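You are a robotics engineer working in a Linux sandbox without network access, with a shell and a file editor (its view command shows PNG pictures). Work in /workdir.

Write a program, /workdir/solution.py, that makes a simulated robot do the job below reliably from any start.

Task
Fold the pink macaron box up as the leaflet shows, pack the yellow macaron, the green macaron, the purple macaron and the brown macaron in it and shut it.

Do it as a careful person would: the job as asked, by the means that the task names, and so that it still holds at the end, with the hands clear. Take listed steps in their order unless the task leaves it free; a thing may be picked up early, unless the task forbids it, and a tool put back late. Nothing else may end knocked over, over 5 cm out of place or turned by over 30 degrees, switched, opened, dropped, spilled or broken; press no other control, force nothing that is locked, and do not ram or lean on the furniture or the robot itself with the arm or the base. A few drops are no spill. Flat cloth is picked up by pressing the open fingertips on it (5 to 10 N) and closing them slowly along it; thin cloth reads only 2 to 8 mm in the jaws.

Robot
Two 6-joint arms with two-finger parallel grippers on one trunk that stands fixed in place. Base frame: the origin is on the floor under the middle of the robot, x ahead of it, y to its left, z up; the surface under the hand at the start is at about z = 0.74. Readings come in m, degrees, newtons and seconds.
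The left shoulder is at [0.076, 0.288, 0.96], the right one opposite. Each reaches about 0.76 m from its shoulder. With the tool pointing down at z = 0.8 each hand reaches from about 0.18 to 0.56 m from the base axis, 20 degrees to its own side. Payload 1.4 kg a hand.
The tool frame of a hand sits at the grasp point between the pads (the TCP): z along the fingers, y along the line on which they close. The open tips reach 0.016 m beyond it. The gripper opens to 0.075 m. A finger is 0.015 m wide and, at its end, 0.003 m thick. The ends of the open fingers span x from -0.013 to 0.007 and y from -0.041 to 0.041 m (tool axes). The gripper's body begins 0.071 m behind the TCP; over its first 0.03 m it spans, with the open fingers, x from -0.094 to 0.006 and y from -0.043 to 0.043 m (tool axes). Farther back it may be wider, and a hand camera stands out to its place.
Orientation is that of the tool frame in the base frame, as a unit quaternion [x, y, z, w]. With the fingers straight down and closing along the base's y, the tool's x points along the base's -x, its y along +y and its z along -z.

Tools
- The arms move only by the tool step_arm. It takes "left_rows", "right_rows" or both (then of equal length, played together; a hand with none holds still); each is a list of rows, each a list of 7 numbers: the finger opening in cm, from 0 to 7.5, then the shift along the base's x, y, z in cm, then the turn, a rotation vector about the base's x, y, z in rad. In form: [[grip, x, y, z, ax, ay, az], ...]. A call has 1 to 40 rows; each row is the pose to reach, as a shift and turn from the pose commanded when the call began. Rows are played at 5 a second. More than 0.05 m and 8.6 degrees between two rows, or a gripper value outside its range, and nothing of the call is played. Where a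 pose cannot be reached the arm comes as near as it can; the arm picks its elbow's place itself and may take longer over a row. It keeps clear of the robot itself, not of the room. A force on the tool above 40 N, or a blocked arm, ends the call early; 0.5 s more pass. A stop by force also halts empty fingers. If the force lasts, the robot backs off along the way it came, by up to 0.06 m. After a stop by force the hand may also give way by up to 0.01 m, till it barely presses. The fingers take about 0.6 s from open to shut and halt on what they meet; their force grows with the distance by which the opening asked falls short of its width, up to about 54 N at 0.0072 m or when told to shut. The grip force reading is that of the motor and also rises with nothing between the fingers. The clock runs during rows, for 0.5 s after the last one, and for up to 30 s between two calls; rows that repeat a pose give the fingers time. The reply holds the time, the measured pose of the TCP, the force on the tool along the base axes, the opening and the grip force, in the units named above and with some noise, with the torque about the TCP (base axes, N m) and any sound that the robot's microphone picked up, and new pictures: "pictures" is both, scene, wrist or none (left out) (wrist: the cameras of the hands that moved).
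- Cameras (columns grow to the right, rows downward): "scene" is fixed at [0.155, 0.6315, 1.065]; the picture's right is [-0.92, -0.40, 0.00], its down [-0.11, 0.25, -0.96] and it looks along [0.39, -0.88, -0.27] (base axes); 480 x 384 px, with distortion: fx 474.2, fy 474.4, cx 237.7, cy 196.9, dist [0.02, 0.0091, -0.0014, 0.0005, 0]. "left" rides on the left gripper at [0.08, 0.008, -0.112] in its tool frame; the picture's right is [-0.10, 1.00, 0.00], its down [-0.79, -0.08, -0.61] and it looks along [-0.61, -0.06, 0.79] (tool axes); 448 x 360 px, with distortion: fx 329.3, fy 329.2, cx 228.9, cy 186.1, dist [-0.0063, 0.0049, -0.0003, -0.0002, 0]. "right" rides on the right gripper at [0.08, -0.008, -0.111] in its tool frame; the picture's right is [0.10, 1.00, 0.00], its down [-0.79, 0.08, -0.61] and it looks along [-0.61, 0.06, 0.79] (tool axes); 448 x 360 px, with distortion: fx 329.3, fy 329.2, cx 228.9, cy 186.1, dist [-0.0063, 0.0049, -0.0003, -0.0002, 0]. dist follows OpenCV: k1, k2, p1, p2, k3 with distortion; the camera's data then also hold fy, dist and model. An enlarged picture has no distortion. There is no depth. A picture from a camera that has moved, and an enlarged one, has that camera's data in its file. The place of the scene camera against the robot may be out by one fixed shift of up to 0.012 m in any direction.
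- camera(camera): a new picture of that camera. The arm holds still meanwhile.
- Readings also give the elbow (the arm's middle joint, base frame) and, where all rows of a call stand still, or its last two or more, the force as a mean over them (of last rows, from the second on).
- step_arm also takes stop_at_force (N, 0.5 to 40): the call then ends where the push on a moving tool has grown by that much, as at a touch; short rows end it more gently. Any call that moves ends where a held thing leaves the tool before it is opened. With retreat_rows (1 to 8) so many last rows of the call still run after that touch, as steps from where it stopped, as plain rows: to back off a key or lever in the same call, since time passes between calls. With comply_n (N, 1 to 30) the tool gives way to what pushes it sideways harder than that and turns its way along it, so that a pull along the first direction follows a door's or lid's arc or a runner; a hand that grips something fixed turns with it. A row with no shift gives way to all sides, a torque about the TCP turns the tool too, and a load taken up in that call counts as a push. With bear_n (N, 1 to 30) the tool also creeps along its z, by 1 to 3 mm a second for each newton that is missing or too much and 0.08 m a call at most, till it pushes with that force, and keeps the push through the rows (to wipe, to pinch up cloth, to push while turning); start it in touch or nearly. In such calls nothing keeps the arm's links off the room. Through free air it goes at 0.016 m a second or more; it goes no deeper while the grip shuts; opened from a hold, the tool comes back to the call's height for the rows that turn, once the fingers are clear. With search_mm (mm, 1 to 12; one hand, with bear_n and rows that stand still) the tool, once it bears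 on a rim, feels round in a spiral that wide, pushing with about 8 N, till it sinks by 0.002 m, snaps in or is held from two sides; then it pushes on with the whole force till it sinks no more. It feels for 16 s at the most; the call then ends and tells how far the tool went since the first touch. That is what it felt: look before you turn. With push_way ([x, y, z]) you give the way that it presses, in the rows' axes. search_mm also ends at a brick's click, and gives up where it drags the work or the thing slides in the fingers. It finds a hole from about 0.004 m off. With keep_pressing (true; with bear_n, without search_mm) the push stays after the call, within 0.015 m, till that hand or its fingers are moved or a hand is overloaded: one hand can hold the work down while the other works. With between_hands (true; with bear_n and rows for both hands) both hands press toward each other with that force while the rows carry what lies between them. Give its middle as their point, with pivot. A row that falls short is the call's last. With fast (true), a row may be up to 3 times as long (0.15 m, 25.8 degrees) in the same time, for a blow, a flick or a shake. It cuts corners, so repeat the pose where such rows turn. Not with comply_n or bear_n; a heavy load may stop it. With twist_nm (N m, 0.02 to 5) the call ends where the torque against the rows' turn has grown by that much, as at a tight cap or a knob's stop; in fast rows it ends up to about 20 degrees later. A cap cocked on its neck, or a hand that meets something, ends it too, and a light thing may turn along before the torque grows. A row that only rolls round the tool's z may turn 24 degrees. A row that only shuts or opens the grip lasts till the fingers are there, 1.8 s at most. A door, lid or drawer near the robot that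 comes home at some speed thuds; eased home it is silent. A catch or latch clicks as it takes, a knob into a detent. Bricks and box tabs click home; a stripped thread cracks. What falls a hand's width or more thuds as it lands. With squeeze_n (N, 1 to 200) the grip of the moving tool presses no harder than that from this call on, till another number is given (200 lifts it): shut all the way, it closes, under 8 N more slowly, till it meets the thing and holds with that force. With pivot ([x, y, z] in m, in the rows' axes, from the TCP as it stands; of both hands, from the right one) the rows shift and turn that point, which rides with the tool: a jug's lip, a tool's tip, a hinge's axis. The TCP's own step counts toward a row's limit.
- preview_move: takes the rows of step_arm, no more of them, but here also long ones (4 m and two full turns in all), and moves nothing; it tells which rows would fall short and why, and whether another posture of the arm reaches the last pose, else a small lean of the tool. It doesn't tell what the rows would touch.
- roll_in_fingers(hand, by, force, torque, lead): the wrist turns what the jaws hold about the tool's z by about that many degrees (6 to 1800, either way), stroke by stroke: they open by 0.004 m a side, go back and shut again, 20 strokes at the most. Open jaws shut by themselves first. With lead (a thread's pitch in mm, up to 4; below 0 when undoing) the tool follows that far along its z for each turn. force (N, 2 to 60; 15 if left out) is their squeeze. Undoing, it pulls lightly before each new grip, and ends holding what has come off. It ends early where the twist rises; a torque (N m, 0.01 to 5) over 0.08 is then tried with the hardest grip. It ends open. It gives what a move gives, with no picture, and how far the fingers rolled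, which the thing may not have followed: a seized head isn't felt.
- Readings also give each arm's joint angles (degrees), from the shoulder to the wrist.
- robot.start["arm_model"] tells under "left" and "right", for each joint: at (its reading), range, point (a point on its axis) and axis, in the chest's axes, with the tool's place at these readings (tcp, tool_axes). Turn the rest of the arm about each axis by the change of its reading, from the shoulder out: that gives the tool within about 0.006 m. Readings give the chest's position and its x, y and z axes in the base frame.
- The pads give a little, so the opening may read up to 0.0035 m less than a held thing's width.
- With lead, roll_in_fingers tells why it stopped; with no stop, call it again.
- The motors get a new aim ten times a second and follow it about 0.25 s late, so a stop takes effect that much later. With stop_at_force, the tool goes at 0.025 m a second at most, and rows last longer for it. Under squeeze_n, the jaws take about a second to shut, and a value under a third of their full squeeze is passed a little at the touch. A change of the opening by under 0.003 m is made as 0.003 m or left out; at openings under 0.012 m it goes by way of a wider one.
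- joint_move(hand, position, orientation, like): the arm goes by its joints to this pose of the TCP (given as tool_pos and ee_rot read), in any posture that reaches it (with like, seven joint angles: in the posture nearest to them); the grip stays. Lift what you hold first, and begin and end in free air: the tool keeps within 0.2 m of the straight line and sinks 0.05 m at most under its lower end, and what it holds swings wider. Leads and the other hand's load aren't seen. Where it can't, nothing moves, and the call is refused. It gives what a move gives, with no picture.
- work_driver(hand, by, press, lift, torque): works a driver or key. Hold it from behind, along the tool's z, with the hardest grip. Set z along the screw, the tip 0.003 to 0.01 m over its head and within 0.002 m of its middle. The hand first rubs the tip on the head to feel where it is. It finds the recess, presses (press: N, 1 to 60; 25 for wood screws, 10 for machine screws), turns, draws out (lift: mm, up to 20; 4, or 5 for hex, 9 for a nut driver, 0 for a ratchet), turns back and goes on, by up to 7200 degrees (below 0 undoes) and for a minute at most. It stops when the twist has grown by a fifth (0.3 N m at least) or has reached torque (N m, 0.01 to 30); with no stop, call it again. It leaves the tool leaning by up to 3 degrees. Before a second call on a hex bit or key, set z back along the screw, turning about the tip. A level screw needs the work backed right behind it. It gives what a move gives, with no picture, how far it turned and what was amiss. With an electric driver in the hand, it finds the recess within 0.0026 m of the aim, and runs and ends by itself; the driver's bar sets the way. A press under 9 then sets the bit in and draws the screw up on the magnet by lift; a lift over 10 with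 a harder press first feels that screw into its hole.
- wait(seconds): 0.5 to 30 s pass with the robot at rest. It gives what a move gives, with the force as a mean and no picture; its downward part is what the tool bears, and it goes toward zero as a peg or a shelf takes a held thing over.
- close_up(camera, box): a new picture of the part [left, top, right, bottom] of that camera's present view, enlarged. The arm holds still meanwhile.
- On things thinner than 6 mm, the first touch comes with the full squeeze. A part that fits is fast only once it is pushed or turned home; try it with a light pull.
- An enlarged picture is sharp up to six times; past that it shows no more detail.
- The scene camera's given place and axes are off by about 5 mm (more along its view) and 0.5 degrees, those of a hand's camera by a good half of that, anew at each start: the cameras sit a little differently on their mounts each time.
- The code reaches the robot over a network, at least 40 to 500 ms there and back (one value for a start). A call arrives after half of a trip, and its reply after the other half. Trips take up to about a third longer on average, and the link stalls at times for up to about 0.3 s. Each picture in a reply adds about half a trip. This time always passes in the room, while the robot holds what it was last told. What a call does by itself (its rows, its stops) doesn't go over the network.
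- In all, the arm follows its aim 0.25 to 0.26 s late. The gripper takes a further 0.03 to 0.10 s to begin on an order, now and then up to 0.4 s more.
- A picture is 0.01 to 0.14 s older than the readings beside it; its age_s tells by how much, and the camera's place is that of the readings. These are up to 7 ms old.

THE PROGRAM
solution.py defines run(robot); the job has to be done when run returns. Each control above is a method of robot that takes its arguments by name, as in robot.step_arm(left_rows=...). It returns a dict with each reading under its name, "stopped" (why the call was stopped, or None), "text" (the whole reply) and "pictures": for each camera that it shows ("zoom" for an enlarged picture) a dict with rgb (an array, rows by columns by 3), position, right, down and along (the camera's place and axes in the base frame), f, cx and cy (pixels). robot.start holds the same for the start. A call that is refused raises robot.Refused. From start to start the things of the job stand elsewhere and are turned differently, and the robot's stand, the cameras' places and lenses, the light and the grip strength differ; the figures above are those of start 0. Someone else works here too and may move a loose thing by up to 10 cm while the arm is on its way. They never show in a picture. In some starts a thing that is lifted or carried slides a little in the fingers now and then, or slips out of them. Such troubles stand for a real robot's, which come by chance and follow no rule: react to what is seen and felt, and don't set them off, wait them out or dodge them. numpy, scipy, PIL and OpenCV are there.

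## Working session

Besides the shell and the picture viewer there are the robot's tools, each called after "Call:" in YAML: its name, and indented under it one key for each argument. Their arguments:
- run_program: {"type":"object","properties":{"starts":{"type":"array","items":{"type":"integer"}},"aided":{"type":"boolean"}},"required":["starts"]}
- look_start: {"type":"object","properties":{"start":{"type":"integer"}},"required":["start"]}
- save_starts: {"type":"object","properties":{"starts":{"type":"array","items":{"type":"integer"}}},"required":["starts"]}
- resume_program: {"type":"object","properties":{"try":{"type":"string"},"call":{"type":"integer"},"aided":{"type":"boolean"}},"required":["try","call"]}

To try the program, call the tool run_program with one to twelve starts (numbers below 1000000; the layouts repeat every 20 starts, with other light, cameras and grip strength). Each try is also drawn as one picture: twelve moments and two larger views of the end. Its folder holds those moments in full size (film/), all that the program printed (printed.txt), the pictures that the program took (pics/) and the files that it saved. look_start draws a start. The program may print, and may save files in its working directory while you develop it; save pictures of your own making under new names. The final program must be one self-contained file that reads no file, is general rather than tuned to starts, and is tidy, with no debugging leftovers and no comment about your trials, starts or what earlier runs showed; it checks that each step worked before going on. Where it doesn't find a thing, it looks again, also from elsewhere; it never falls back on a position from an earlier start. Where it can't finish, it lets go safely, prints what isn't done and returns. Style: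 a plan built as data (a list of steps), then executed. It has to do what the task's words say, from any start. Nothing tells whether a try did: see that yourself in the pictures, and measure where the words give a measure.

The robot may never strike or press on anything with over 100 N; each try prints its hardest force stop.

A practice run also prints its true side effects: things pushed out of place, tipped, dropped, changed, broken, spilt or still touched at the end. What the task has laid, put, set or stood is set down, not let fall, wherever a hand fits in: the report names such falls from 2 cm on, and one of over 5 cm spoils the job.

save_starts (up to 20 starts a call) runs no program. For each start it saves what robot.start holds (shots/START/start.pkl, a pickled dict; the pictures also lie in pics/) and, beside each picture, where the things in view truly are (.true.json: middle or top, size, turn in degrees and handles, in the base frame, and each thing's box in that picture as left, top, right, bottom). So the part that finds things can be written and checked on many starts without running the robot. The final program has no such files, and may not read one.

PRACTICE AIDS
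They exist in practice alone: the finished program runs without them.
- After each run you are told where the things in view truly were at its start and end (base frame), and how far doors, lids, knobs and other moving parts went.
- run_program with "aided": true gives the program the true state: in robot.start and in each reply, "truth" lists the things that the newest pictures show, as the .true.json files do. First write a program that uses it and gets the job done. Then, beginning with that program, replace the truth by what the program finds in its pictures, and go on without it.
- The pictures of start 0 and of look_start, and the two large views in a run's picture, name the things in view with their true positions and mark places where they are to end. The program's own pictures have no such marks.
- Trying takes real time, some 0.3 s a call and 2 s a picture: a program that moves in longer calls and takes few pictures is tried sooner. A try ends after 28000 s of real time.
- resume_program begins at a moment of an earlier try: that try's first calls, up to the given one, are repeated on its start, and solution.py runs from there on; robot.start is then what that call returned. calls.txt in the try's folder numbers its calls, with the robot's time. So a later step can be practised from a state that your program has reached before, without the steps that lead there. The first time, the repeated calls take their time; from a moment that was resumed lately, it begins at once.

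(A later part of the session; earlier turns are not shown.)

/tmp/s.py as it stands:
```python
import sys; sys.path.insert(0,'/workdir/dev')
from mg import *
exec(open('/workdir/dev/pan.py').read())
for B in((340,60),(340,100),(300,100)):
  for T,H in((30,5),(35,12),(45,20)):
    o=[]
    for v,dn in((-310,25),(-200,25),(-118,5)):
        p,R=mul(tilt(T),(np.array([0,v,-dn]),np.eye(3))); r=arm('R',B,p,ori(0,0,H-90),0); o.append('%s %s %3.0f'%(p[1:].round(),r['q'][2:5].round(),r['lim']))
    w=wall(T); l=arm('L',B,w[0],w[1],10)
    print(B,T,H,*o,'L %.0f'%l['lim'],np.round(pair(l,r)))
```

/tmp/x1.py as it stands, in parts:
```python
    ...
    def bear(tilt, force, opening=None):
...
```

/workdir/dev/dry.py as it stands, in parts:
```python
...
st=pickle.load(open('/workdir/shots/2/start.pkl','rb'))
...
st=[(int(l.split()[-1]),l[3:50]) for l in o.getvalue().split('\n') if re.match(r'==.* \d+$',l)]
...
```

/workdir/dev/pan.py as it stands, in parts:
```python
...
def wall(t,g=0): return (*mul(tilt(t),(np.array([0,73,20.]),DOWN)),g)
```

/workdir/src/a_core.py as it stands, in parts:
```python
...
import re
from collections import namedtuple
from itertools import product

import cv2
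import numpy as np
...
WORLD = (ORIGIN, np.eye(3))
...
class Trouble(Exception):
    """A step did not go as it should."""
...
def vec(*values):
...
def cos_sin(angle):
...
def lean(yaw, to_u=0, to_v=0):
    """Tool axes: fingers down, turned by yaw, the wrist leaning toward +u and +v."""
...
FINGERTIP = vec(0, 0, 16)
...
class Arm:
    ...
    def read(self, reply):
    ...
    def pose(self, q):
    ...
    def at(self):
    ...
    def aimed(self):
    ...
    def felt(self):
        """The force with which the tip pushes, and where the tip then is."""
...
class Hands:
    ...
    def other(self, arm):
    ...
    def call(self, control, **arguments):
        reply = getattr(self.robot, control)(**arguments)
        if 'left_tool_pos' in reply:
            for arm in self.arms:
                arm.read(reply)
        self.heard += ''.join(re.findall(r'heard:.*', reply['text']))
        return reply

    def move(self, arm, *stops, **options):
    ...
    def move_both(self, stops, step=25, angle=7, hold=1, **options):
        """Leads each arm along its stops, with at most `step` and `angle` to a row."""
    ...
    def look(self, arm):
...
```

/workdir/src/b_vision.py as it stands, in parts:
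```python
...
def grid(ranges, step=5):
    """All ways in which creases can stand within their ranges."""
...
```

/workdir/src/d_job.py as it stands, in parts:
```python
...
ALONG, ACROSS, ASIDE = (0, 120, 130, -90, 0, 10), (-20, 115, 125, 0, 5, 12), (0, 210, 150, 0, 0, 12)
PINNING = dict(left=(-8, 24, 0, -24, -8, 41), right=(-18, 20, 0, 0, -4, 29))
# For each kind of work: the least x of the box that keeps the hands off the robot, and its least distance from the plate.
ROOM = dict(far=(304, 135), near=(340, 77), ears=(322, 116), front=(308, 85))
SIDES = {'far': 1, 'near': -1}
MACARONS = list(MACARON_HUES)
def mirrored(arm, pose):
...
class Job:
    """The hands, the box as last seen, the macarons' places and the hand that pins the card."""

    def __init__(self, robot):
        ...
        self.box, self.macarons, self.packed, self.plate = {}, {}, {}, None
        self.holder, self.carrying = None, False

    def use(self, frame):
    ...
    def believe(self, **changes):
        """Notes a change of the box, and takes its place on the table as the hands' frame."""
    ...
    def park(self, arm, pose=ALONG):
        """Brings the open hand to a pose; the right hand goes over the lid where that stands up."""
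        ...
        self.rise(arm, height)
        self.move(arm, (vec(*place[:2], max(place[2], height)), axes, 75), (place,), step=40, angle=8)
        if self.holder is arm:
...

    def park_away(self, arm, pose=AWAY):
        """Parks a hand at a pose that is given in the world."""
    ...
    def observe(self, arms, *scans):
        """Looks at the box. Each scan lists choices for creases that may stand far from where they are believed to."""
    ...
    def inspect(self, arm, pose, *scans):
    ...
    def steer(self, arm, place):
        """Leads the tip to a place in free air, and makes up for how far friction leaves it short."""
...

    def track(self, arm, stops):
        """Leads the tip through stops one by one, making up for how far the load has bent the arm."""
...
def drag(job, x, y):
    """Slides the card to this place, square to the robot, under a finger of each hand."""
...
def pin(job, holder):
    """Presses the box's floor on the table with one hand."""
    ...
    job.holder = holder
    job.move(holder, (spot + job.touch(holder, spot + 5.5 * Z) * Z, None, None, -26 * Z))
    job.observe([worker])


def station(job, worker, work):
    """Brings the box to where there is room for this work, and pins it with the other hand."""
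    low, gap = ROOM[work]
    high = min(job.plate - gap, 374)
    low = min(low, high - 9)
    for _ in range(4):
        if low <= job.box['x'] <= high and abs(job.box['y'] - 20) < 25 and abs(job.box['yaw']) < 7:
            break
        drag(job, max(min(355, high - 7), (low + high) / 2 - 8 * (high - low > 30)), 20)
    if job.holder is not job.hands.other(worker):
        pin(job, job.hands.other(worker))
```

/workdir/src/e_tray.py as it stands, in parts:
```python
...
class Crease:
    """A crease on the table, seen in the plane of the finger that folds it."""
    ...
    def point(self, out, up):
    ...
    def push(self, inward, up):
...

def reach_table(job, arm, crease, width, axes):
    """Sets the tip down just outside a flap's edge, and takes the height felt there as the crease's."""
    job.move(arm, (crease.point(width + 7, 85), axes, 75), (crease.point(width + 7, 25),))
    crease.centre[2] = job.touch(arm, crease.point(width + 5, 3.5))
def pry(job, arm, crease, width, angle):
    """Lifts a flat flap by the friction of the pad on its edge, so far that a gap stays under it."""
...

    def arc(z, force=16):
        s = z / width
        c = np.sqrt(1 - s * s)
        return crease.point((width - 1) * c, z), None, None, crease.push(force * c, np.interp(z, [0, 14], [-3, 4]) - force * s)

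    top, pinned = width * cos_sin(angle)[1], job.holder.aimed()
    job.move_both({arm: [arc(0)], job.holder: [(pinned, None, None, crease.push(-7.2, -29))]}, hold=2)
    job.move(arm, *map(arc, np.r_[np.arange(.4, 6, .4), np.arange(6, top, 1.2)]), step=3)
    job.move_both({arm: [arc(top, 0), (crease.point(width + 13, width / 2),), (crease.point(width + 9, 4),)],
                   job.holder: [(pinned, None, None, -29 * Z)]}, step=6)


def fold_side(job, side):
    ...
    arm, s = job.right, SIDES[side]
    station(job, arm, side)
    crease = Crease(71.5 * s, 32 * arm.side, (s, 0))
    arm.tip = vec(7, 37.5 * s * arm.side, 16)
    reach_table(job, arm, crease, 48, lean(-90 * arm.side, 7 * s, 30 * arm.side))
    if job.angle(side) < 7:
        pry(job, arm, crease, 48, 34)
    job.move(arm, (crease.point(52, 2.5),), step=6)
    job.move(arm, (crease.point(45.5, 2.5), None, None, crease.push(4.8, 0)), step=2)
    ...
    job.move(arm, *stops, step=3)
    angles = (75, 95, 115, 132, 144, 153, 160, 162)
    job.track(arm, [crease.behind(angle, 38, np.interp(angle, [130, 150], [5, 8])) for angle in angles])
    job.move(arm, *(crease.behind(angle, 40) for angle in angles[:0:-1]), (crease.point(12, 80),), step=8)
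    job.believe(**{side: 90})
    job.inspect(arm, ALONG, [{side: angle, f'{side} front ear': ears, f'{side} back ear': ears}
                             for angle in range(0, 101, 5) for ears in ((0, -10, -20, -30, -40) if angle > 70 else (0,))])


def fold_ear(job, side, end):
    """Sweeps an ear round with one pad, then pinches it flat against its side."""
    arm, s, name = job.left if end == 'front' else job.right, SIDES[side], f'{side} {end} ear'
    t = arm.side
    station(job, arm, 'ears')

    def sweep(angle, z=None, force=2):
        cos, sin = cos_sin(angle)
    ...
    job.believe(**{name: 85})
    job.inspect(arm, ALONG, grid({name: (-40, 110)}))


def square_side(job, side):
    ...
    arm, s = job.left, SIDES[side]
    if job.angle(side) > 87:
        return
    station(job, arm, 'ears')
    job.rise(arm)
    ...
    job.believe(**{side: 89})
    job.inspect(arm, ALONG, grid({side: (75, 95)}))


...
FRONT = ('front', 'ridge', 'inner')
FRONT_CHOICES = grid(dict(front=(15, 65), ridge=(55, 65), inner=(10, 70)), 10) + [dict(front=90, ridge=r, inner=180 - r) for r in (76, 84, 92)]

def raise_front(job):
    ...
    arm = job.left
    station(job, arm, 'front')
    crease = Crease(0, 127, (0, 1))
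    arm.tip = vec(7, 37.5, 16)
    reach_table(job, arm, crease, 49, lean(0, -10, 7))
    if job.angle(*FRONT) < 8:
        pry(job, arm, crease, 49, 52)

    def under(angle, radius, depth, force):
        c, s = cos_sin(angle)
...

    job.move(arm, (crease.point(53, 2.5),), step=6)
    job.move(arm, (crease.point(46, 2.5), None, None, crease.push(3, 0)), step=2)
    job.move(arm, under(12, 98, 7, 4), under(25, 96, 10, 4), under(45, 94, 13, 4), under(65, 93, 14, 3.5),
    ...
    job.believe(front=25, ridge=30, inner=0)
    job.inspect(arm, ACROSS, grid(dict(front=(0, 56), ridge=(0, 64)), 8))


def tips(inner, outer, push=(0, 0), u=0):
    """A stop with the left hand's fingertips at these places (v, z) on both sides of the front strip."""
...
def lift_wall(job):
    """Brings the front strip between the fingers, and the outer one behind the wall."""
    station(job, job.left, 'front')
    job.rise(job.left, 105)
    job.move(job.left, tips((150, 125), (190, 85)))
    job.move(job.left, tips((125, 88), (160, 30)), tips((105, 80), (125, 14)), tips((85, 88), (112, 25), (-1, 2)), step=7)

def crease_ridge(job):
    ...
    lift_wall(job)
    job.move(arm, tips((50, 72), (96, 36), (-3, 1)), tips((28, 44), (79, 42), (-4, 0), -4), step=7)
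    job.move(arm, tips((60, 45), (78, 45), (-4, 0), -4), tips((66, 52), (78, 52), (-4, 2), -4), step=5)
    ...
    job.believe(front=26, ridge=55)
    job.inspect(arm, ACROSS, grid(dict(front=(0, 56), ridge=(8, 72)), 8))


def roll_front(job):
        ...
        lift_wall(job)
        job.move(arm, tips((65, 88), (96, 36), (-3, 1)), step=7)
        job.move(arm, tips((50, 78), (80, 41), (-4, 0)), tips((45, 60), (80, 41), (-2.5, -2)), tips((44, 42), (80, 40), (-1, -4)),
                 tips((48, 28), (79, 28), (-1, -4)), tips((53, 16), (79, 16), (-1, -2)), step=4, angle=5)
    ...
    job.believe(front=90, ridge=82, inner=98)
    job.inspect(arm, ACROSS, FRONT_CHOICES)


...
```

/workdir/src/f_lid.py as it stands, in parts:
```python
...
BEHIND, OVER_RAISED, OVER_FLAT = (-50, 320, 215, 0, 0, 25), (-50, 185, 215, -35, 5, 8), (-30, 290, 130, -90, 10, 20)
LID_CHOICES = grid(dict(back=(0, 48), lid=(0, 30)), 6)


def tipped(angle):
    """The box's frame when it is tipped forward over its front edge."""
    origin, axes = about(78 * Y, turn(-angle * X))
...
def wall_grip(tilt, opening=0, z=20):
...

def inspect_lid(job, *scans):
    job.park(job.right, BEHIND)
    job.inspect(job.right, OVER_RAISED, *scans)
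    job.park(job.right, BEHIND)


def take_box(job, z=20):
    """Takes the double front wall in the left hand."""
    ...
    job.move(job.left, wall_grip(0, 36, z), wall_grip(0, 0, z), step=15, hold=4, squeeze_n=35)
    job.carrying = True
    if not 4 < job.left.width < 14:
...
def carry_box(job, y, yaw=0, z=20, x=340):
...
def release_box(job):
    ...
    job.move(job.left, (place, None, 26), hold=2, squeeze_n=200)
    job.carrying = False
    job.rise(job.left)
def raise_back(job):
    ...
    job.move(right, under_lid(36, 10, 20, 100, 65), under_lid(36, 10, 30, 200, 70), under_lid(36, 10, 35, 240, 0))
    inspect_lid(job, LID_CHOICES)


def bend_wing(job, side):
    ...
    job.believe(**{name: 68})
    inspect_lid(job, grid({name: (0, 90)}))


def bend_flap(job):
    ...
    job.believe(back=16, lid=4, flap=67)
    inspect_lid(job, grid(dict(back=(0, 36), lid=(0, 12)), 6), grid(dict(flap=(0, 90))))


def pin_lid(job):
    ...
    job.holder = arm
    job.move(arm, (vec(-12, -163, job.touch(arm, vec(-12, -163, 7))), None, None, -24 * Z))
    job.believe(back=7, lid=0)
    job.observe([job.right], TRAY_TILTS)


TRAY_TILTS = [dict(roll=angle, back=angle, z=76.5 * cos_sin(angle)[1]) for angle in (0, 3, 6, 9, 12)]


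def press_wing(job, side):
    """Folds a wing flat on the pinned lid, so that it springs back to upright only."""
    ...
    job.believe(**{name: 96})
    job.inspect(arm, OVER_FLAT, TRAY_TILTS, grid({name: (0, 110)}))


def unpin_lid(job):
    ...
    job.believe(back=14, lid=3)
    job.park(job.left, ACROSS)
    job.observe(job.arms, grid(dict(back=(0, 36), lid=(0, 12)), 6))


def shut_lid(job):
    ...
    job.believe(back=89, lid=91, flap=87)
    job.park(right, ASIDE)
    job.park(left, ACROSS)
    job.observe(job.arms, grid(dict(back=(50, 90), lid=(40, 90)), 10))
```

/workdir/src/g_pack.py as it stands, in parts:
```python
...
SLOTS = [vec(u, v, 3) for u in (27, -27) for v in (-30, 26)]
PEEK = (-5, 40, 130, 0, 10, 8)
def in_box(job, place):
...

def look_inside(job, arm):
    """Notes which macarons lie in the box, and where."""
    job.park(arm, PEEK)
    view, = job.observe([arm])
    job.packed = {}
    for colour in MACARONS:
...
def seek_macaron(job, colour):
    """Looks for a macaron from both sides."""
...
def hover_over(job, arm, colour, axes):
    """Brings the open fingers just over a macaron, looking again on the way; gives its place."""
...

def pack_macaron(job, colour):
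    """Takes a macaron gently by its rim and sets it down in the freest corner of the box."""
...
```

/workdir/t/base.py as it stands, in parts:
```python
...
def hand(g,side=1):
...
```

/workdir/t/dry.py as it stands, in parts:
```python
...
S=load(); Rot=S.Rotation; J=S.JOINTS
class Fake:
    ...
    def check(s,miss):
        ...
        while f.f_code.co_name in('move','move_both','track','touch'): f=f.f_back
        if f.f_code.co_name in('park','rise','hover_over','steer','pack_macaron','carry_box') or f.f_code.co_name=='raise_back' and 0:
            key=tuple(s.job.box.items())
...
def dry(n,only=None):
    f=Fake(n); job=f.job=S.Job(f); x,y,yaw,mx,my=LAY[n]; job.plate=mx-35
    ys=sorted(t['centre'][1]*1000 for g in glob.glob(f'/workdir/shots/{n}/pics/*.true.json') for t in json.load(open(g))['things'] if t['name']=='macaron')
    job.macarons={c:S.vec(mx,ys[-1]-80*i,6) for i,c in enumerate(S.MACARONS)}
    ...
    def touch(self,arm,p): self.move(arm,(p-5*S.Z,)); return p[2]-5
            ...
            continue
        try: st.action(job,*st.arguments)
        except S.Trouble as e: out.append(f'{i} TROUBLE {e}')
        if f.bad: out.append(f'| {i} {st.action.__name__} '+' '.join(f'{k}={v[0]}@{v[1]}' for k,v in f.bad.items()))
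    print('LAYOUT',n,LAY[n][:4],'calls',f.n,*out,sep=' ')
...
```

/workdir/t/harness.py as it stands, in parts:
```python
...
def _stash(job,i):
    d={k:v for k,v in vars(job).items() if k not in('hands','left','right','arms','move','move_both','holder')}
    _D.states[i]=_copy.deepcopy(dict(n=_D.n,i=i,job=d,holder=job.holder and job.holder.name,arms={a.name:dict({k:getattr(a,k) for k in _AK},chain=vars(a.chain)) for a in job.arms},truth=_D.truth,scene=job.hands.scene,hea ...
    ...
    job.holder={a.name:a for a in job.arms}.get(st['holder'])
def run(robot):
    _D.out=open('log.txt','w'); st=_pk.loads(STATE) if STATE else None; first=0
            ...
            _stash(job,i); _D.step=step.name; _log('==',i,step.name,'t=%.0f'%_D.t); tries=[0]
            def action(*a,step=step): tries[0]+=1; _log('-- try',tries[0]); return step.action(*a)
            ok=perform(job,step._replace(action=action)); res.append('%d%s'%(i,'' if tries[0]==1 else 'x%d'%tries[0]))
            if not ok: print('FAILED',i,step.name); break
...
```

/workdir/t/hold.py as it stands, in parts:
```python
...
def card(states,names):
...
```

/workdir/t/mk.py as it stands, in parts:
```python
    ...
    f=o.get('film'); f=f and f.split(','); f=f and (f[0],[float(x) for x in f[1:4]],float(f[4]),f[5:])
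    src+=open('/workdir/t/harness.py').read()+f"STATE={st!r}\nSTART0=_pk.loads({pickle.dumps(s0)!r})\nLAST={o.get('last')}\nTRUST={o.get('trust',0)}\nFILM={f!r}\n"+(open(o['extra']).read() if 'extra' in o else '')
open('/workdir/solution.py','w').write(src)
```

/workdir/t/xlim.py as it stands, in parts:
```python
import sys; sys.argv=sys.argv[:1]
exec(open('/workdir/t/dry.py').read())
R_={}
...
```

```bash
cd /workdir; cp -r src /tmp/src_081; python3 - <<'EOF'
import re
def sub(path, old, new, count=1):
    s=open(path).read(); assert old in s, (path, old[:60]); open(path,'w').write(s.replace(old,new,count))
A,D,E,F,G,Yp=['src/%s.py'%n for n in('a_core','d_job','e_tray','f_lid','g_pack','y_plan')]
sub(A,"from collections import namedtuple\n","from collections import namedtuple\nfrom contextlib import suppress\nfrom functools import partial\n")
sub(A,"""        reply = getattr(self.robot, control)(**arguments)
""","""        try:
            reply = getattr(self.robot, control)(**arguments)
        except self.robot.Refused as refusal:
            raise Trouble(f'the robot refused: {refusal}') from refusal
""")
# ---- job
sub(D,"ROOM = dict(far=(304, 135), near=(340, 77), ears=(322, 116), front=(308, 85))",
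"ROOM = {'far': (304, 135), 'near': (340, 108), 'far ears': (304, 116), 'near ears': (328, 108), 'front': (308, 108)}")
sub(D,"""    def track(self""",'''    def bear(self, arm, place, force):
        """Presses the tip down with this force on what lies just under this place."""
        place = vec(*place[:2], self.touch(arm, place))
        for _ in range(3):
            self.move(arm, (place, None, None, -force * Z))
            excess = -arm.felt()[0][2] - force
            if abs(excess) < 3:
                break
            place = place + excess / 7 * Z

    def track(self''')
sub(D,"    job.move(holder, (spot + job.touch(holder, spot + 5.5 * Z) * Z, None, None, -26 * Z))\n","    job.bear(holder, spot + 5.5 * Z, 23)\n")
s=open(D).read(); i=s.index("def station(")
open(D,'w').write(s[:i]+'''def station(job, worker, work):
    """Brings the box to where there is room for this work, and pins it with the other hand."""
    holder = job.hands.other(worker)
    low, gap = ROOM[work]
    high = np.clip(job.plate - gap, low + 10, 374)
    for _ in range(7):
        slack = 6 if job.holder is holder else 0
        if not (low - slack <= job.box['x'] <= high + slack and abs(job.box['y'] - 20) < 25 and abs(job.box['yaw']) < 7 + slack / 2):
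            drag(job, np.clip(high - 7, low + 5, 355), 20)
        elif job.holder is not holder or np.linalg.norm((holder.at() - mirrored(holder, PINNING[holder.name])[0])[:2]) > 22:
            pin(job, holder)
        else:
            return
    raise Trouble('the box could not be brought to its place')
''')
# ---- tray
sub(E,"""    job.move(arm, *map(arc, np.r_[np.arange(.4, 6, .4), np.arange(6, top, 1.2)]), step=3)
    job.move_both({arm: [arc(top, 0), (crease.point(width + 13, width / 2),), (crease.point(width + 9, 4),)],
                   job.holder: [(pinned, None, None, -29 * Z)]}, step=6)
""","""    extra = 0
    for heights in (np.arange(.4, 6, .4), *(z + np.arange(4.) for z in np.arange(6, top - 2, 4))):
        job.move(arm, *(arc(z, extra=extra) for z in heights), step=3, hold=0)
        miss = arc(heights[-1])[0] - arm.felt()[1]
        extra += np.clip(.8 * miss[2], -2, 4)
        if miss @ crease.outward > 14:
            break
    job.move_both({arm: [arc(heights[-1], 0), (crease.point(width + 13, heights[-1]),)],
                   job.holder: [(pinned, None, None, -23 * Z)]}, step=6)
""")
sub(E,"def arc(z, force=16):","def arc(z, force=16, extra=0):")
sub(E,"crease.point((width - 1) * c, z), None","crease.point((width - 1) * c, z + extra), None")
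sub(E,"crease.push(-7.2, -29)","crease.push(-7.2, -26)")
sub(E,'''def reach_table(job, arm, crease, width, axes):
    """Sets the tip down just outside a flap's edge, and takes the height felt there as the crease's."""
''','''def reach_table(job, arm, crease, width, tip, axes):
    """Sets the tip down just outside a flap's edge, and takes the height felt there as the crease's."""
    arm.tip = tip
''')
sub(E,'''    station(job, arm, side)
    crease = Crease(71.5 * s, 32 * arm.side, (s, 0))
    arm.tip = vec(7, 37.5 * s * arm.side, 16)
    reach_table(job, arm, crease, 48, lean(-90 * arm.side, 7 * s, 30 * arm.side))
    if job.angle(side) < 7:
        pry(job, arm, crease, 48, 34)
''','''    crease = Crease(71.5 * s, -32, (s, 0))

    def get_ready():
        station(job, arm, side)
        reach_table(job, arm, crease, 48, vec(7, -37.5 * s, 16), lean(90, 7 * s, -30))

    if job.angle(side) < 9:
        get_ready()
        pry(job, arm, crease, 48, 34)
        job.inspect(arm, ALONG, grid({side: (0, 30)}))
        if job.angle(side) < 4.5:
            return
    get_ready()
''')
sub(E,"angles = (75, 95, 115, 132, 144, 153, 160, 162)","angles = (75, 95, 115, 132, 144, 153, 160, 163, 164)")
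sub(E,'''    job.believe(**{side: 90})
    job.inspect(arm, ALONG, [{side: angle, f'{side} front ear': ears, f'{side} back ear': ears}
                             for angle in range(0, 101, 5) for ears in ((0, -10, -20, -30, -40) if angle > 70 else (0,))])
''','''    job.believe(**{side: 90})


def side_choices(side):
    """The ears of a side that has been folded far enough stand a little outward."""
    return [{side: angle, f'{side} front ear': ears, f'{side} back ear': ears}
            for angle in range(0, 101, 5) for ears in ((0, -10, -20, -30, -40) if angle > 70 else (0,))]
''')
sub(E,"station(job, arm, 'ears')\n\n","station(job, arm, f'{side} ears')\n\n")
sub(E,"    job.inspect(arm, ALONG, grid({name: (-40, 110)}))\n","")
sub(E,"station(job, arm, 'ears')\n","station(job, arm, f'{side} ears')\n")
sub(E,"    if job.angle(side) > 87:\n        return\n","")
sub(E,"    job.inspect(arm, ALONG, grid({side: (75, 95)}))\n","")
sub(E,'''    station(job, arm, 'front')
    crease = Crease(0, 127, (0, 1))
    arm.tip = vec(7, 37.5, 16)
    reach_table(job, arm, crease, 49, lean(0, -10, 7))
    if job.angle(*FRONT) < 8:
        pry(job, arm, crease, 49, 52)

''','''    crease = Crease(0, 127, (0, 1))

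    def get_ready():
        station(job, arm, 'front')
        reach_table(job, arm, crease, 49, vec(7, 37.5, 16), lean(0, -10, 7))

''')
sub(E,'''    job.move(arm, (crease.point(53, 2.5),), step=6)
''','''    if job.angle(*FRONT) < 9:
        get_ready()
        pry(job, arm, crease, 49, 44)
        job.inspect(arm, ACROSS, grid(dict(front=(0, 8), ridge=(0, 28)), 4))
    get_ready()
    job.move(arm, (crease.point(53, 2.5),), step=6)
''')
sub(E,"    job.inspect(arm, ACROSS, grid(dict(front=(0, 56), ridge=(0, 64)), 8))\n","")
sub(E,"    job.inspect(arm, ACROSS, grid(dict(front=(0, 56), ridge=(8, 72)), 8))\n","")
sub(E,"    job.inspect(arm, ACROSS, FRONT_CHOICES)\n","",2)
sub(E,"FRONT_CHOICES = ","STRIP_CHOICES = grid(dict(front=(0, 56), ridge=(0, 72)), 8)\nFRONT_CHOICES = ")
sub(E,'''    """Brings the front strip between the fingers, and the outer one behind the wall."""
''','''    """Brings the outer finger behind the front wall, and the inner one over the strip's end."""
''')
sub(E,"tips((105, 80), (125, 14)), tips((85, 88), (112, 25), (-1, 2)), step=7)","tips((105, 84), (125, 14)), step=7)")
sub(E,"    job.move(arm, tips((50, 72), (96, 36), (-3, 1)), tips((28, 44)","    job.move(arm, tips((85, 88), (112, 25), (-1, 2)), tips((50, 72), (96, 36), (-3, 1)), tips((28, 44)")
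sub(E,'''        job.move(arm, tips((65, 88), (96, 36), (-3, 1)), step=7)
        job.move(arm, tips((50, 78), (80, 41), (-4, 0)), tips((45, 60)''','''        job.move(arm, tips((90, 96), (112, 25), (-1, 2)), tips((70, 105), (96, 36), (-3, 1)), tips((50, 106), (80, 41), (-4, 0)),
                 step=7, hold=2)
        job.move(arm, tips((50, 78), (80, 41), (-4, 0)), tips((45, 60)''')
# ---- lid
sub(F,"    inspect_lid(job, LID_CHOICES)\n","")
sub(F,"    inspect_lid(job, grid({name: (0, 90)}))\n","")
sub(F,"    inspect_lid(job, grid(dict(back=(0, 36), lid=(0, 12)), 6), grid(dict(flap=(0, 90))))\n","")
sub(F,"    job.inspect(arm, OVER_FLAT, TRAY_TILTS, grid({name: (0, 110)}))\n","")
sub(F,"    job.move(arm, (vec(-12, -163, job.touch(arm, vec(-12, -163, 7))), None, None, -24 * Z))\n","    job.bear(arm, vec(-12, -163, 7), 22)\n")
sub(F,"TRAY_TILTS = [dict(roll=angle, back=angle, z=76.5 * cos_sin(angle)[1]) for angle in (0, 3, 6, 9, 12)]\n\n\n","")
sub(F,"LID_CHOICES = grid(dict(back=(0, 48), lid=(0, 30)), 6)\n","""LID_CHOICES = grid(dict(back=(0, 48), lid=(0, 30)), 6)
SHUT_CHOICES = grid(dict(back=(30, 90), lid=(10, 90)), 10)
PINNED_CHOICES = [dict(roll=angle, back=angle, lid=0, z=76.5 * cos_sin(angle)[1]) for angle in (0, 3, 6, 9, 12)]
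PINNED_CHOICES += [dict(roll=0, back=angle, lid=3, z=0) for angle in (8, 14, 20)]
""")
sub(F,"job.observe([job.right], TRAY_TILTS)","job.observe([job.right], PINNED_CHOICES)")
sub(F,"""    job.park(job.left, ACROSS)
    job.observe(job.arms, grid(dict(back=(0, 36), lid=(0, 12)), 6))
""","")
sub(F,"""    job.park(right, ASIDE)
    job.park(left, ACROSS)
    job.observe(job.arms, grid(dict(back=(50, 90), lid=(40, 90)), 10))
""","")
sub(F,"""    job.park(job.right, BEHIND)
    place = job.left.aimed()
    job.move(job.left, (place,), (place + 3 * Z,), (place + vec(0, 15, 40),), (vec(0, -100, 110),), step=12)
""","""    job.park(job.right, BEHIND)
    if job.holder:
        place = job.left.aimed()
        job.move(job.left, (place,), (place + 3 * Z,), (place + vec(0, 15, 40),), (vec(0, -100, 110),), step=12)
""")
sub(F,'''def inspect_lid(job, *scans):
    job.park(job.right, BEHIND)
    job.inspect(job.right, OVER_RAISED, *scans)
    job.park(job.right, BEHIND)


''','')
EOF
cat > src/x_looks.py <<'EOF'


# ---------------------------------------------------------------- looking at the result, and letting go

def look_along(job, hand, scans):
    job.inspect(getattr(job, hand), ALONG, *scans)


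def look_at_front(job, scans):
    job.inspect(job.left, ACROSS, *scans)


def look_at_raised_lid(job, scans):
    job.park(job.right, BEHIND)
    job.inspect(job.right, OVER_RAISED, *scans)
    job.park(job.right, BEHIND)


def look_at_flat_lid(job, scans):
    job.inspect(job.right, OVER_FLAT, *scans)


def look_from_both_sides(job, pose, scans):
    job.park(job.right, pose)
    job.park(job.left, ACROSS)
    job.observe(job.arms, *scans)


def back_off(job, arm):
    """Opens a hand a little and draws it back along its fingers."""
    arm.tip = FINGERTIP
    place, axes = arm.pose(arm.aim)
    opening = None if arm is job.loaded else min(arm.width + 12, 75)
    job.move(arm, (place, None, opening), hold=2, **({} if arm is job.loaded else dict(squeeze_n=200)))
    job.move(arm, (place - 60 * axes[:, 2] + 10 * Z,), step=10)


def withdraw(job):
    """Gets both hands clear of the box after a trouble."""
    if not job.box:
        return
    job.believe()
    lid_up = job.angle(*FRONT) > 240
    for arm in sorted(job.arms[::-1], key=lambda arm: arm is job.holder):
        with suppress(Trouble):
            if arm is job.left and job.carrying:
                job.move(arm, wall_grip(0, 0, job.carrying), step=10, angle=4)
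                release_box(job)
            else:
                back_off(job, arm)
        with suppress(Trouble):
            place = arm.aimed()
            if arm is job.right and lid_up and place[1] < -76 and abs(place[0]) < 120:
                job.move(arm, (vec(place[0], -350, place[2] + 10),))
            job.park(arm, BEHIND if arm is job.right and lid_up else ASIDE)
    job.holder, job.carrying = None, 0
EOF
cat > src/y_plan.py <<'EOF'


# ---------------------------------------------------------------- the plan

# A step is done once, then looked at, and done again while its check fails.
Step = namedtuple('Step', 'name act look check tries needed', defaults=[3, lambda job: True])


def stands(creases, low, high=180):
    """A check that these creases together are folded so far."""
    return lambda job: low <= job.angle(*creases) <= high


def latched(job):
    return 'click' in job.hands.heard and 255 < job.angle(*FRONT) < 285


def shut(job):
    return job.angle('back') > 82 and job.angle('back', 'lid') > 175


def tray_steps():
    for side in SIDES:
        yield Step(f'fold the {side} side up', partial(fold_side, side=side),
                   partial(look_along, hand='right', scans=[side_choices(side)]), stands([side], 85), 7)
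    for side, end in (('near', 'back'), ('far', 'back'), ('far', 'front'), ('near', 'front')):
        ear = f'{side} {end} ear'
        yield Step(f'fold the {ear} in', partial(fold_ear, side=side, end=end),
                   partial(look_along, hand='left' if end == 'front' else 'right', scans=[grid({ear: (-40, 110)})]),
                   stands([ear], 65), 4)
    look_at_strip = partial(look_at_front, scans=[STRIP_CHOICES])
    yield Step('raise the front wall', raise_front, look_at_strip, stands(FRONT, 35), 6)
    yield Step('crease the top of the front wall', crease_ridge, look_at_strip, stands(['ridge', 'inner'], 42))
    for side in SIDES:
        yield Step(f'set the {side} side upright', partial(square_side, side=side),
                   partial(look_along, hand='left', scans=[grid({side: (75, 95)})]), stands([side], 84), 3, stands([side], 0, 87))
    look_at_wall = partial(look_at_front, scans=[FRONT_CHOICES])
    yield Step('roll the inner wall into its slots', roll_front, look_at_wall, latched, 5)
    yield Step('seat the front wall', seat_front, look_at_wall, stands(FRONT, 255, 285), 1)


def lid_steps():
    look_at_back = partial(look_at_raised_lid, scans=[LID_CHOICES])
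    yield Step('raise the back wall', raise_back, look_at_back, stands(['back'], 26), 4)
    for side in SIDES:
        wing = f'{side} wing'
        yield Step(f'bend the {wing} of the lid', partial(bend_wing, side=side),
                   partial(look_at_raised_lid, scans=[grid({wing: (0, 90)})]), stands([wing], 50), 4)
    yield Step('bend the tuck flap', bend_flap,
               partial(look_at_raised_lid, scans=[LID_CHOICES, grid(dict(flap=(0, 90)))]), stands(['flap'], 55), 4)
    for side in SIDES:
        wing = f'{side} wing'
        yield Step(f'crease the {wing}', partial(press_wing, side=side),
                   partial(look_at_flat_lid, scans=[PINNED_CHOICES, grid({wing: (0, 110)})]), stands([wing], 88), 4)
    yield Step('let the lid go', unpin_lid, partial(look_from_both_sides, pose=BEHIND, scans=[LID_CHOICES]),
               stands(FRONT, 255, 285), 2)
    yield Step('raise the back wall again', raise_back, look_at_back, stands(['back'], 26), 4)


def build_plan():
    plan = [Step('find the blank and the macarons', survey, lambda job: None, lambda job: bool(job.box)),
            *tray_steps(), *lid_steps()]
    plan += [Step(f'pack the {colour} macaron', partial(pack_macaron, colour=colour), look_inside,
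                  lambda job, colour=colour: colour in job.packed, 5) for colour in MACARONS]
    plan += [Step('shut the lid', shut_lid, partial(look_from_both_sides, pose=ASIDE, scans=[SHUT_CHOICES]), shut)]
    return plan


def attempt(job, name, action):
    """Says whether an action went through; after a trouble, the hands are drawn back."""
    try:
        action(job)
        return True
    except Trouble as trouble:
        print(f'{name}: {trouble}')
        withdraw(job)
        return False


def perform(job, step):
    """Tries a step till its check holds; says whether it does."""
    if not step.needed(job):
        return True
    for _ in range(step.tries):
        attempt(job, step.name, step.act)
        if any(attempt(job, step.name, step.look) for _ in range(2)) and step.check(job):
            return True
    return False


def run(robot):
    job, plan = Job(robot), build_plan()
    for number, step in enumerate(plan):
        if not perform(job, step):
            attempt(job, 'put the macaron back', put_back)
            withdraw(job)
            print('Not done: ' + '; '.join(step.name for step in plan[number:]))
            return
    print('The box is folded, packed and shut.')
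EOF
python3 - <<'EOF'
def sub(path, old, new, count=1):
    s=open(path).read(); assert old in s, (path, old[:60]); open(path,'w').write(s.replace(old,new,count))
import os; os.chdir('/workdir')
D,F,G=['src/%s.py'%n for n in('d_job','f_lid','g_pack')]
sub(D,'''    """The hands, the box as last seen, the macarons' places and the hand that pins the card."""''','''    """The hands, and the box and the macarons as last seen.

    `holder` is the hand that pins the card, `loaded` the one that holds a macaron,
    and `carrying` the height at which the left hand holds the front wall, or 0.
    """''')
sub(D,"        self.holder, self.carrying = None, False\n","        self.holder, self.loaded, self.carrying = None, None, 0\n        self.packer, self.taken_from = self.left, None\n")
sub(D,"axes, 75), (place,), step=40, angle=8)","axes, None if arm is self.loaded else 75), (place,), step=40, angle=8)")
sub(F,"job.carrying = True","job.carrying = z")
sub(F,"job.carrying = False","job.carrying = 0",2)
s=open(G).read(); i=s.index("def pack_macaron(")
s=s[:i]+'''def leaning_for(arm, place):
    """The hand leans back the more, the farther it reaches."""
    return np.interp(np.linalg.norm((place - arm.chain.points[0])[:2]), [460, 600], [19, 36])


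def pick_macaron(job, colour):
    """Takes a macaron gently by its rim."""
    if colour not in job.macarons:
        seek_macaron(job, colour)
    place = job.macarons[colour]
    if job.carrying or in_box(job, place)[1] < -75:
        job.park_away(job.right)
        take_box(job)
        carry_box(job, min(min(place[1] for place in job.macarons.values()) + 50, 60))
        release_box(job)
    arm = job.packer = job.left if place[1] + job.box['y'] > -20 else job.right
    look_inside(job)
    if colour in job.packed:
        return
    job.use(WORLD)
    place = hover_over(job, arm, colour, lean(0, -leaning_for(arm, place)))
    job.steer(arm, place + 30 * Z)
    job.steer(arm, place + 6.5 * Z)
    job.move(arm, (None, None, 0), hold=8, squeeze_n=3)
    del job.macarons[colour]
    if not 38 < arm.width < 52:
        raise Trouble(f'the {colour} macaron is not in the fingers')
    job.loaded, job.taken_from = arm, place
    job.move(arm, (vec(*place[:2], 62),), step=12, hold=0)
    job.believe()


def set_down(job, place, leaning):
    """Stands the macaron on this place and lifts the open hand off it."""
    arm = job.loaded
    job.move(arm, (vec(*place[:2], 62), lean(0, -leaning)), step=20)
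    job.steer(arm, place + 40 * Z)
    job.steer(arm, place + 8.5 * Z)
    job.move(arm, (None, None, 54), hold=3)
    job.loaded = None
    job.move(arm, (vec(*place[:2], 60),), step=10)
    job.move(arm, (None, None, 75), squeeze_n=200)


def pack_macaron(job, colour):
    """Sets a macaron down in the freest corner of the box."""
    if not job.loaded:
        pick_macaron(job, colour)
    if job.loaded:
        slot = max(SLOTS, key=lambda slot: min([50] + [np.linalg.norm(slot - other) for other in job.packed.values()]) // 10)
        set_down(job, slot, max(leaning_for(job.loaded, job.taken_from) - 14, 16))


def put_back(job):
    if job.loaded:
        job.use(WORLD)
        set_down(job, job.taken_from, leaning_for(job.loaded, job.taken_from))
'''
s=s.replace('''def look_inside(job, arm):
    """Notes which macarons lie in the box, and where."""
    job.park(arm, PEEK)
    view, = job.observe([arm])
''','''def look_inside(job):
    """Notes which macarons lie in the box, and where."""
    job.park_away(job.hands.other(job.packer))
    job.park(job.packer, PEEK)
    view, = job.observe([job.packer])
''')
open(G,'w').write(s)
H='t/harness.py'
sub(H,"""def action(*a,step=step): tries[0]+=1; _log('-- try',tries[0]); return step.action(*a)
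            ok=perform(job,step._replace(action=action)); res.append('%d%s'%(i,'' if tries[0]==1 else 'x%d'%tries[0]))""","""def action(*a,step=step): tries[0]+=1; _log('-- try',tries[0]); return step.act(*a)
            ok=perform(job,step._replace(act=action)); res.append('%d%s'%(i,'' if tries[0]<2 else 'x%d'%tries[0]))""")
sub(H,"'move','move_both','holder')}","'move','move_both','holder','loaded','packer')}")
sub(H,"def run(robot):","""_wd=withdraw
def withdraw(job):
    import sys; _log('TROUBLE',sys.exc_info()[1]); _wd(job)
def run(robot):""")
sub('t/dry.py',"try: st.action(job,*st.arguments)","try: st.act(job); st.look(job)")
sub('t/dry.py',"{st.action.__name__}","{getattr(st.act,\"func\",st.act).__name__}")
EOF
cat t/dry_extra.py; grep -n "carrying" src/*.py | cut -c1-100
```

```text
S.Job.observe=lambda self,arms,*k:[None]
def fm(view,colour,h=6):
    return ([(1,job.macarons[colour])] if colour in job.macarons else []) if h==6 else [(1,S.compose(S.box_frame(job.box),(S.SLOTS[S.MACARONS.index(colour)],np.eye(3)))[0])]*(colour not in job.macarons)
S.find_macarons=fm; S.Hands.look=lambda *a:None
_r=getattr(S.Arm,'read0',S.Arm.read); S.Arm.read0=_r
def rd(a,r):
    _r(a,r)
    import sys; f=sys._getframe()
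    while f:
        if f.f_code.co_name in('pack_macaron','take_box') and a.width<1: a.width=46 if f.f_code.co_name[0]=='p' else 9
        f=f.f_back
S.Arm.read=rd
src/d_job.py:27:    and `carrying` the height at which the left hand holds the front wall, or 0.
src/d_job.py:35:        self.holder, self.loaded, self.carrying = None, None, 0
src/f_lid.py:36:    if job.carrying:
src/f_lid.py:41:    job.carrying = z
src/f_lid.py:55:    job.carrying = 0
src/f_lid.py:122:    if job.carrying:
src/f_lid.py:182:    job.carrying = 0
src/g_pack.py:68:    if job.carrying or in_box(job, place)[1] < -75:
src/x_looks.py:46:            if arm is job.left and job.carrying:
src/x_looks.py:47:                job.move(arm, wall_grip(0, 0, job.carrying), step=10, angle=4)
src/x_looks.py:56:    job.holder, job.carrying = None, 0
```

```bash
cd /workdir/t; sed -i "s/'pack_macaron','take_box'/'pick_macaron','take_box'/" dry_extra.py; cat >> dry_extra.py <<'EOF'
_p=getattr(S,'pry0',S.pry); S.pry0=_p
def pry(job,arm,c,*a):
    _p(job,arm,c,*a); job.believe(**{{1:'far',-1:'near',0:'ridge'}[int(c.outward[0])]:10})
S.pry=pry
EOF
sed -i "s/'steer','pack_macaron'/'steer','pick_macaron','set_down'/" dry.py; time python3 dry.py 7 8 2>&1 | tail -8 | cut -c1-1500
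```

```text
LAYOUT 7 (323, 26, 2, 484) calls 495 | 2 fold_side lowl=4@pry:18 | 6 fold_ear elbowl=2@fold_ear:18 | 13 raise_back lowr=-1@raise_back:10 | 16 bend_flap cardr=-1@rise:4 | 18 press_wing elbowr=3@press_wing:7 | 20 raise_back lowr=-1@raise_back:10 | 21 pack_macaron J4r=0@park:5 cardr=4@set_down:3 | 22 pack_macaron J4r=0@rise:4 cardr=3@set_down:6 | 23 pack_macaron J4r=0@rise:4 leafr=3@steer:2 cardr=3@set_down:3 | 24 pack_macaron J4r=0@rise:4 leafr=2@steer:2 cardr=3@set_down:3 | 25 shut_lid J4r=0@rise:4
LAYOUT 8 (381, 69, -34, 595) calls 461 | 2 fold_side lowl=4@pry:18 | 13 raise_back lowr=-1@raise_back:10 | 16 bend_flap cardr=-1@rise:4 | 20 raise_back lowr=-1@raise_back:10 | 21 pack_macaron cardl=4@set_down:6 | 22 pack_macaron J4r=-4@rise:4 lowr=4@steer:7 | 23 pack_macaron J4r=-2@rise:4 cardr=4@set_down:3 | 24 pack_macaron J4r=-2@rise:4 cardr=3@set_down:6 | 25 shut_lid J4r=-2@rise:4
real	0m30.774s
user	0m30.276s
sys	0m0.125s
```

```bash
cd /workdir/t; python3 mk.py
```

```text
(no output)
```

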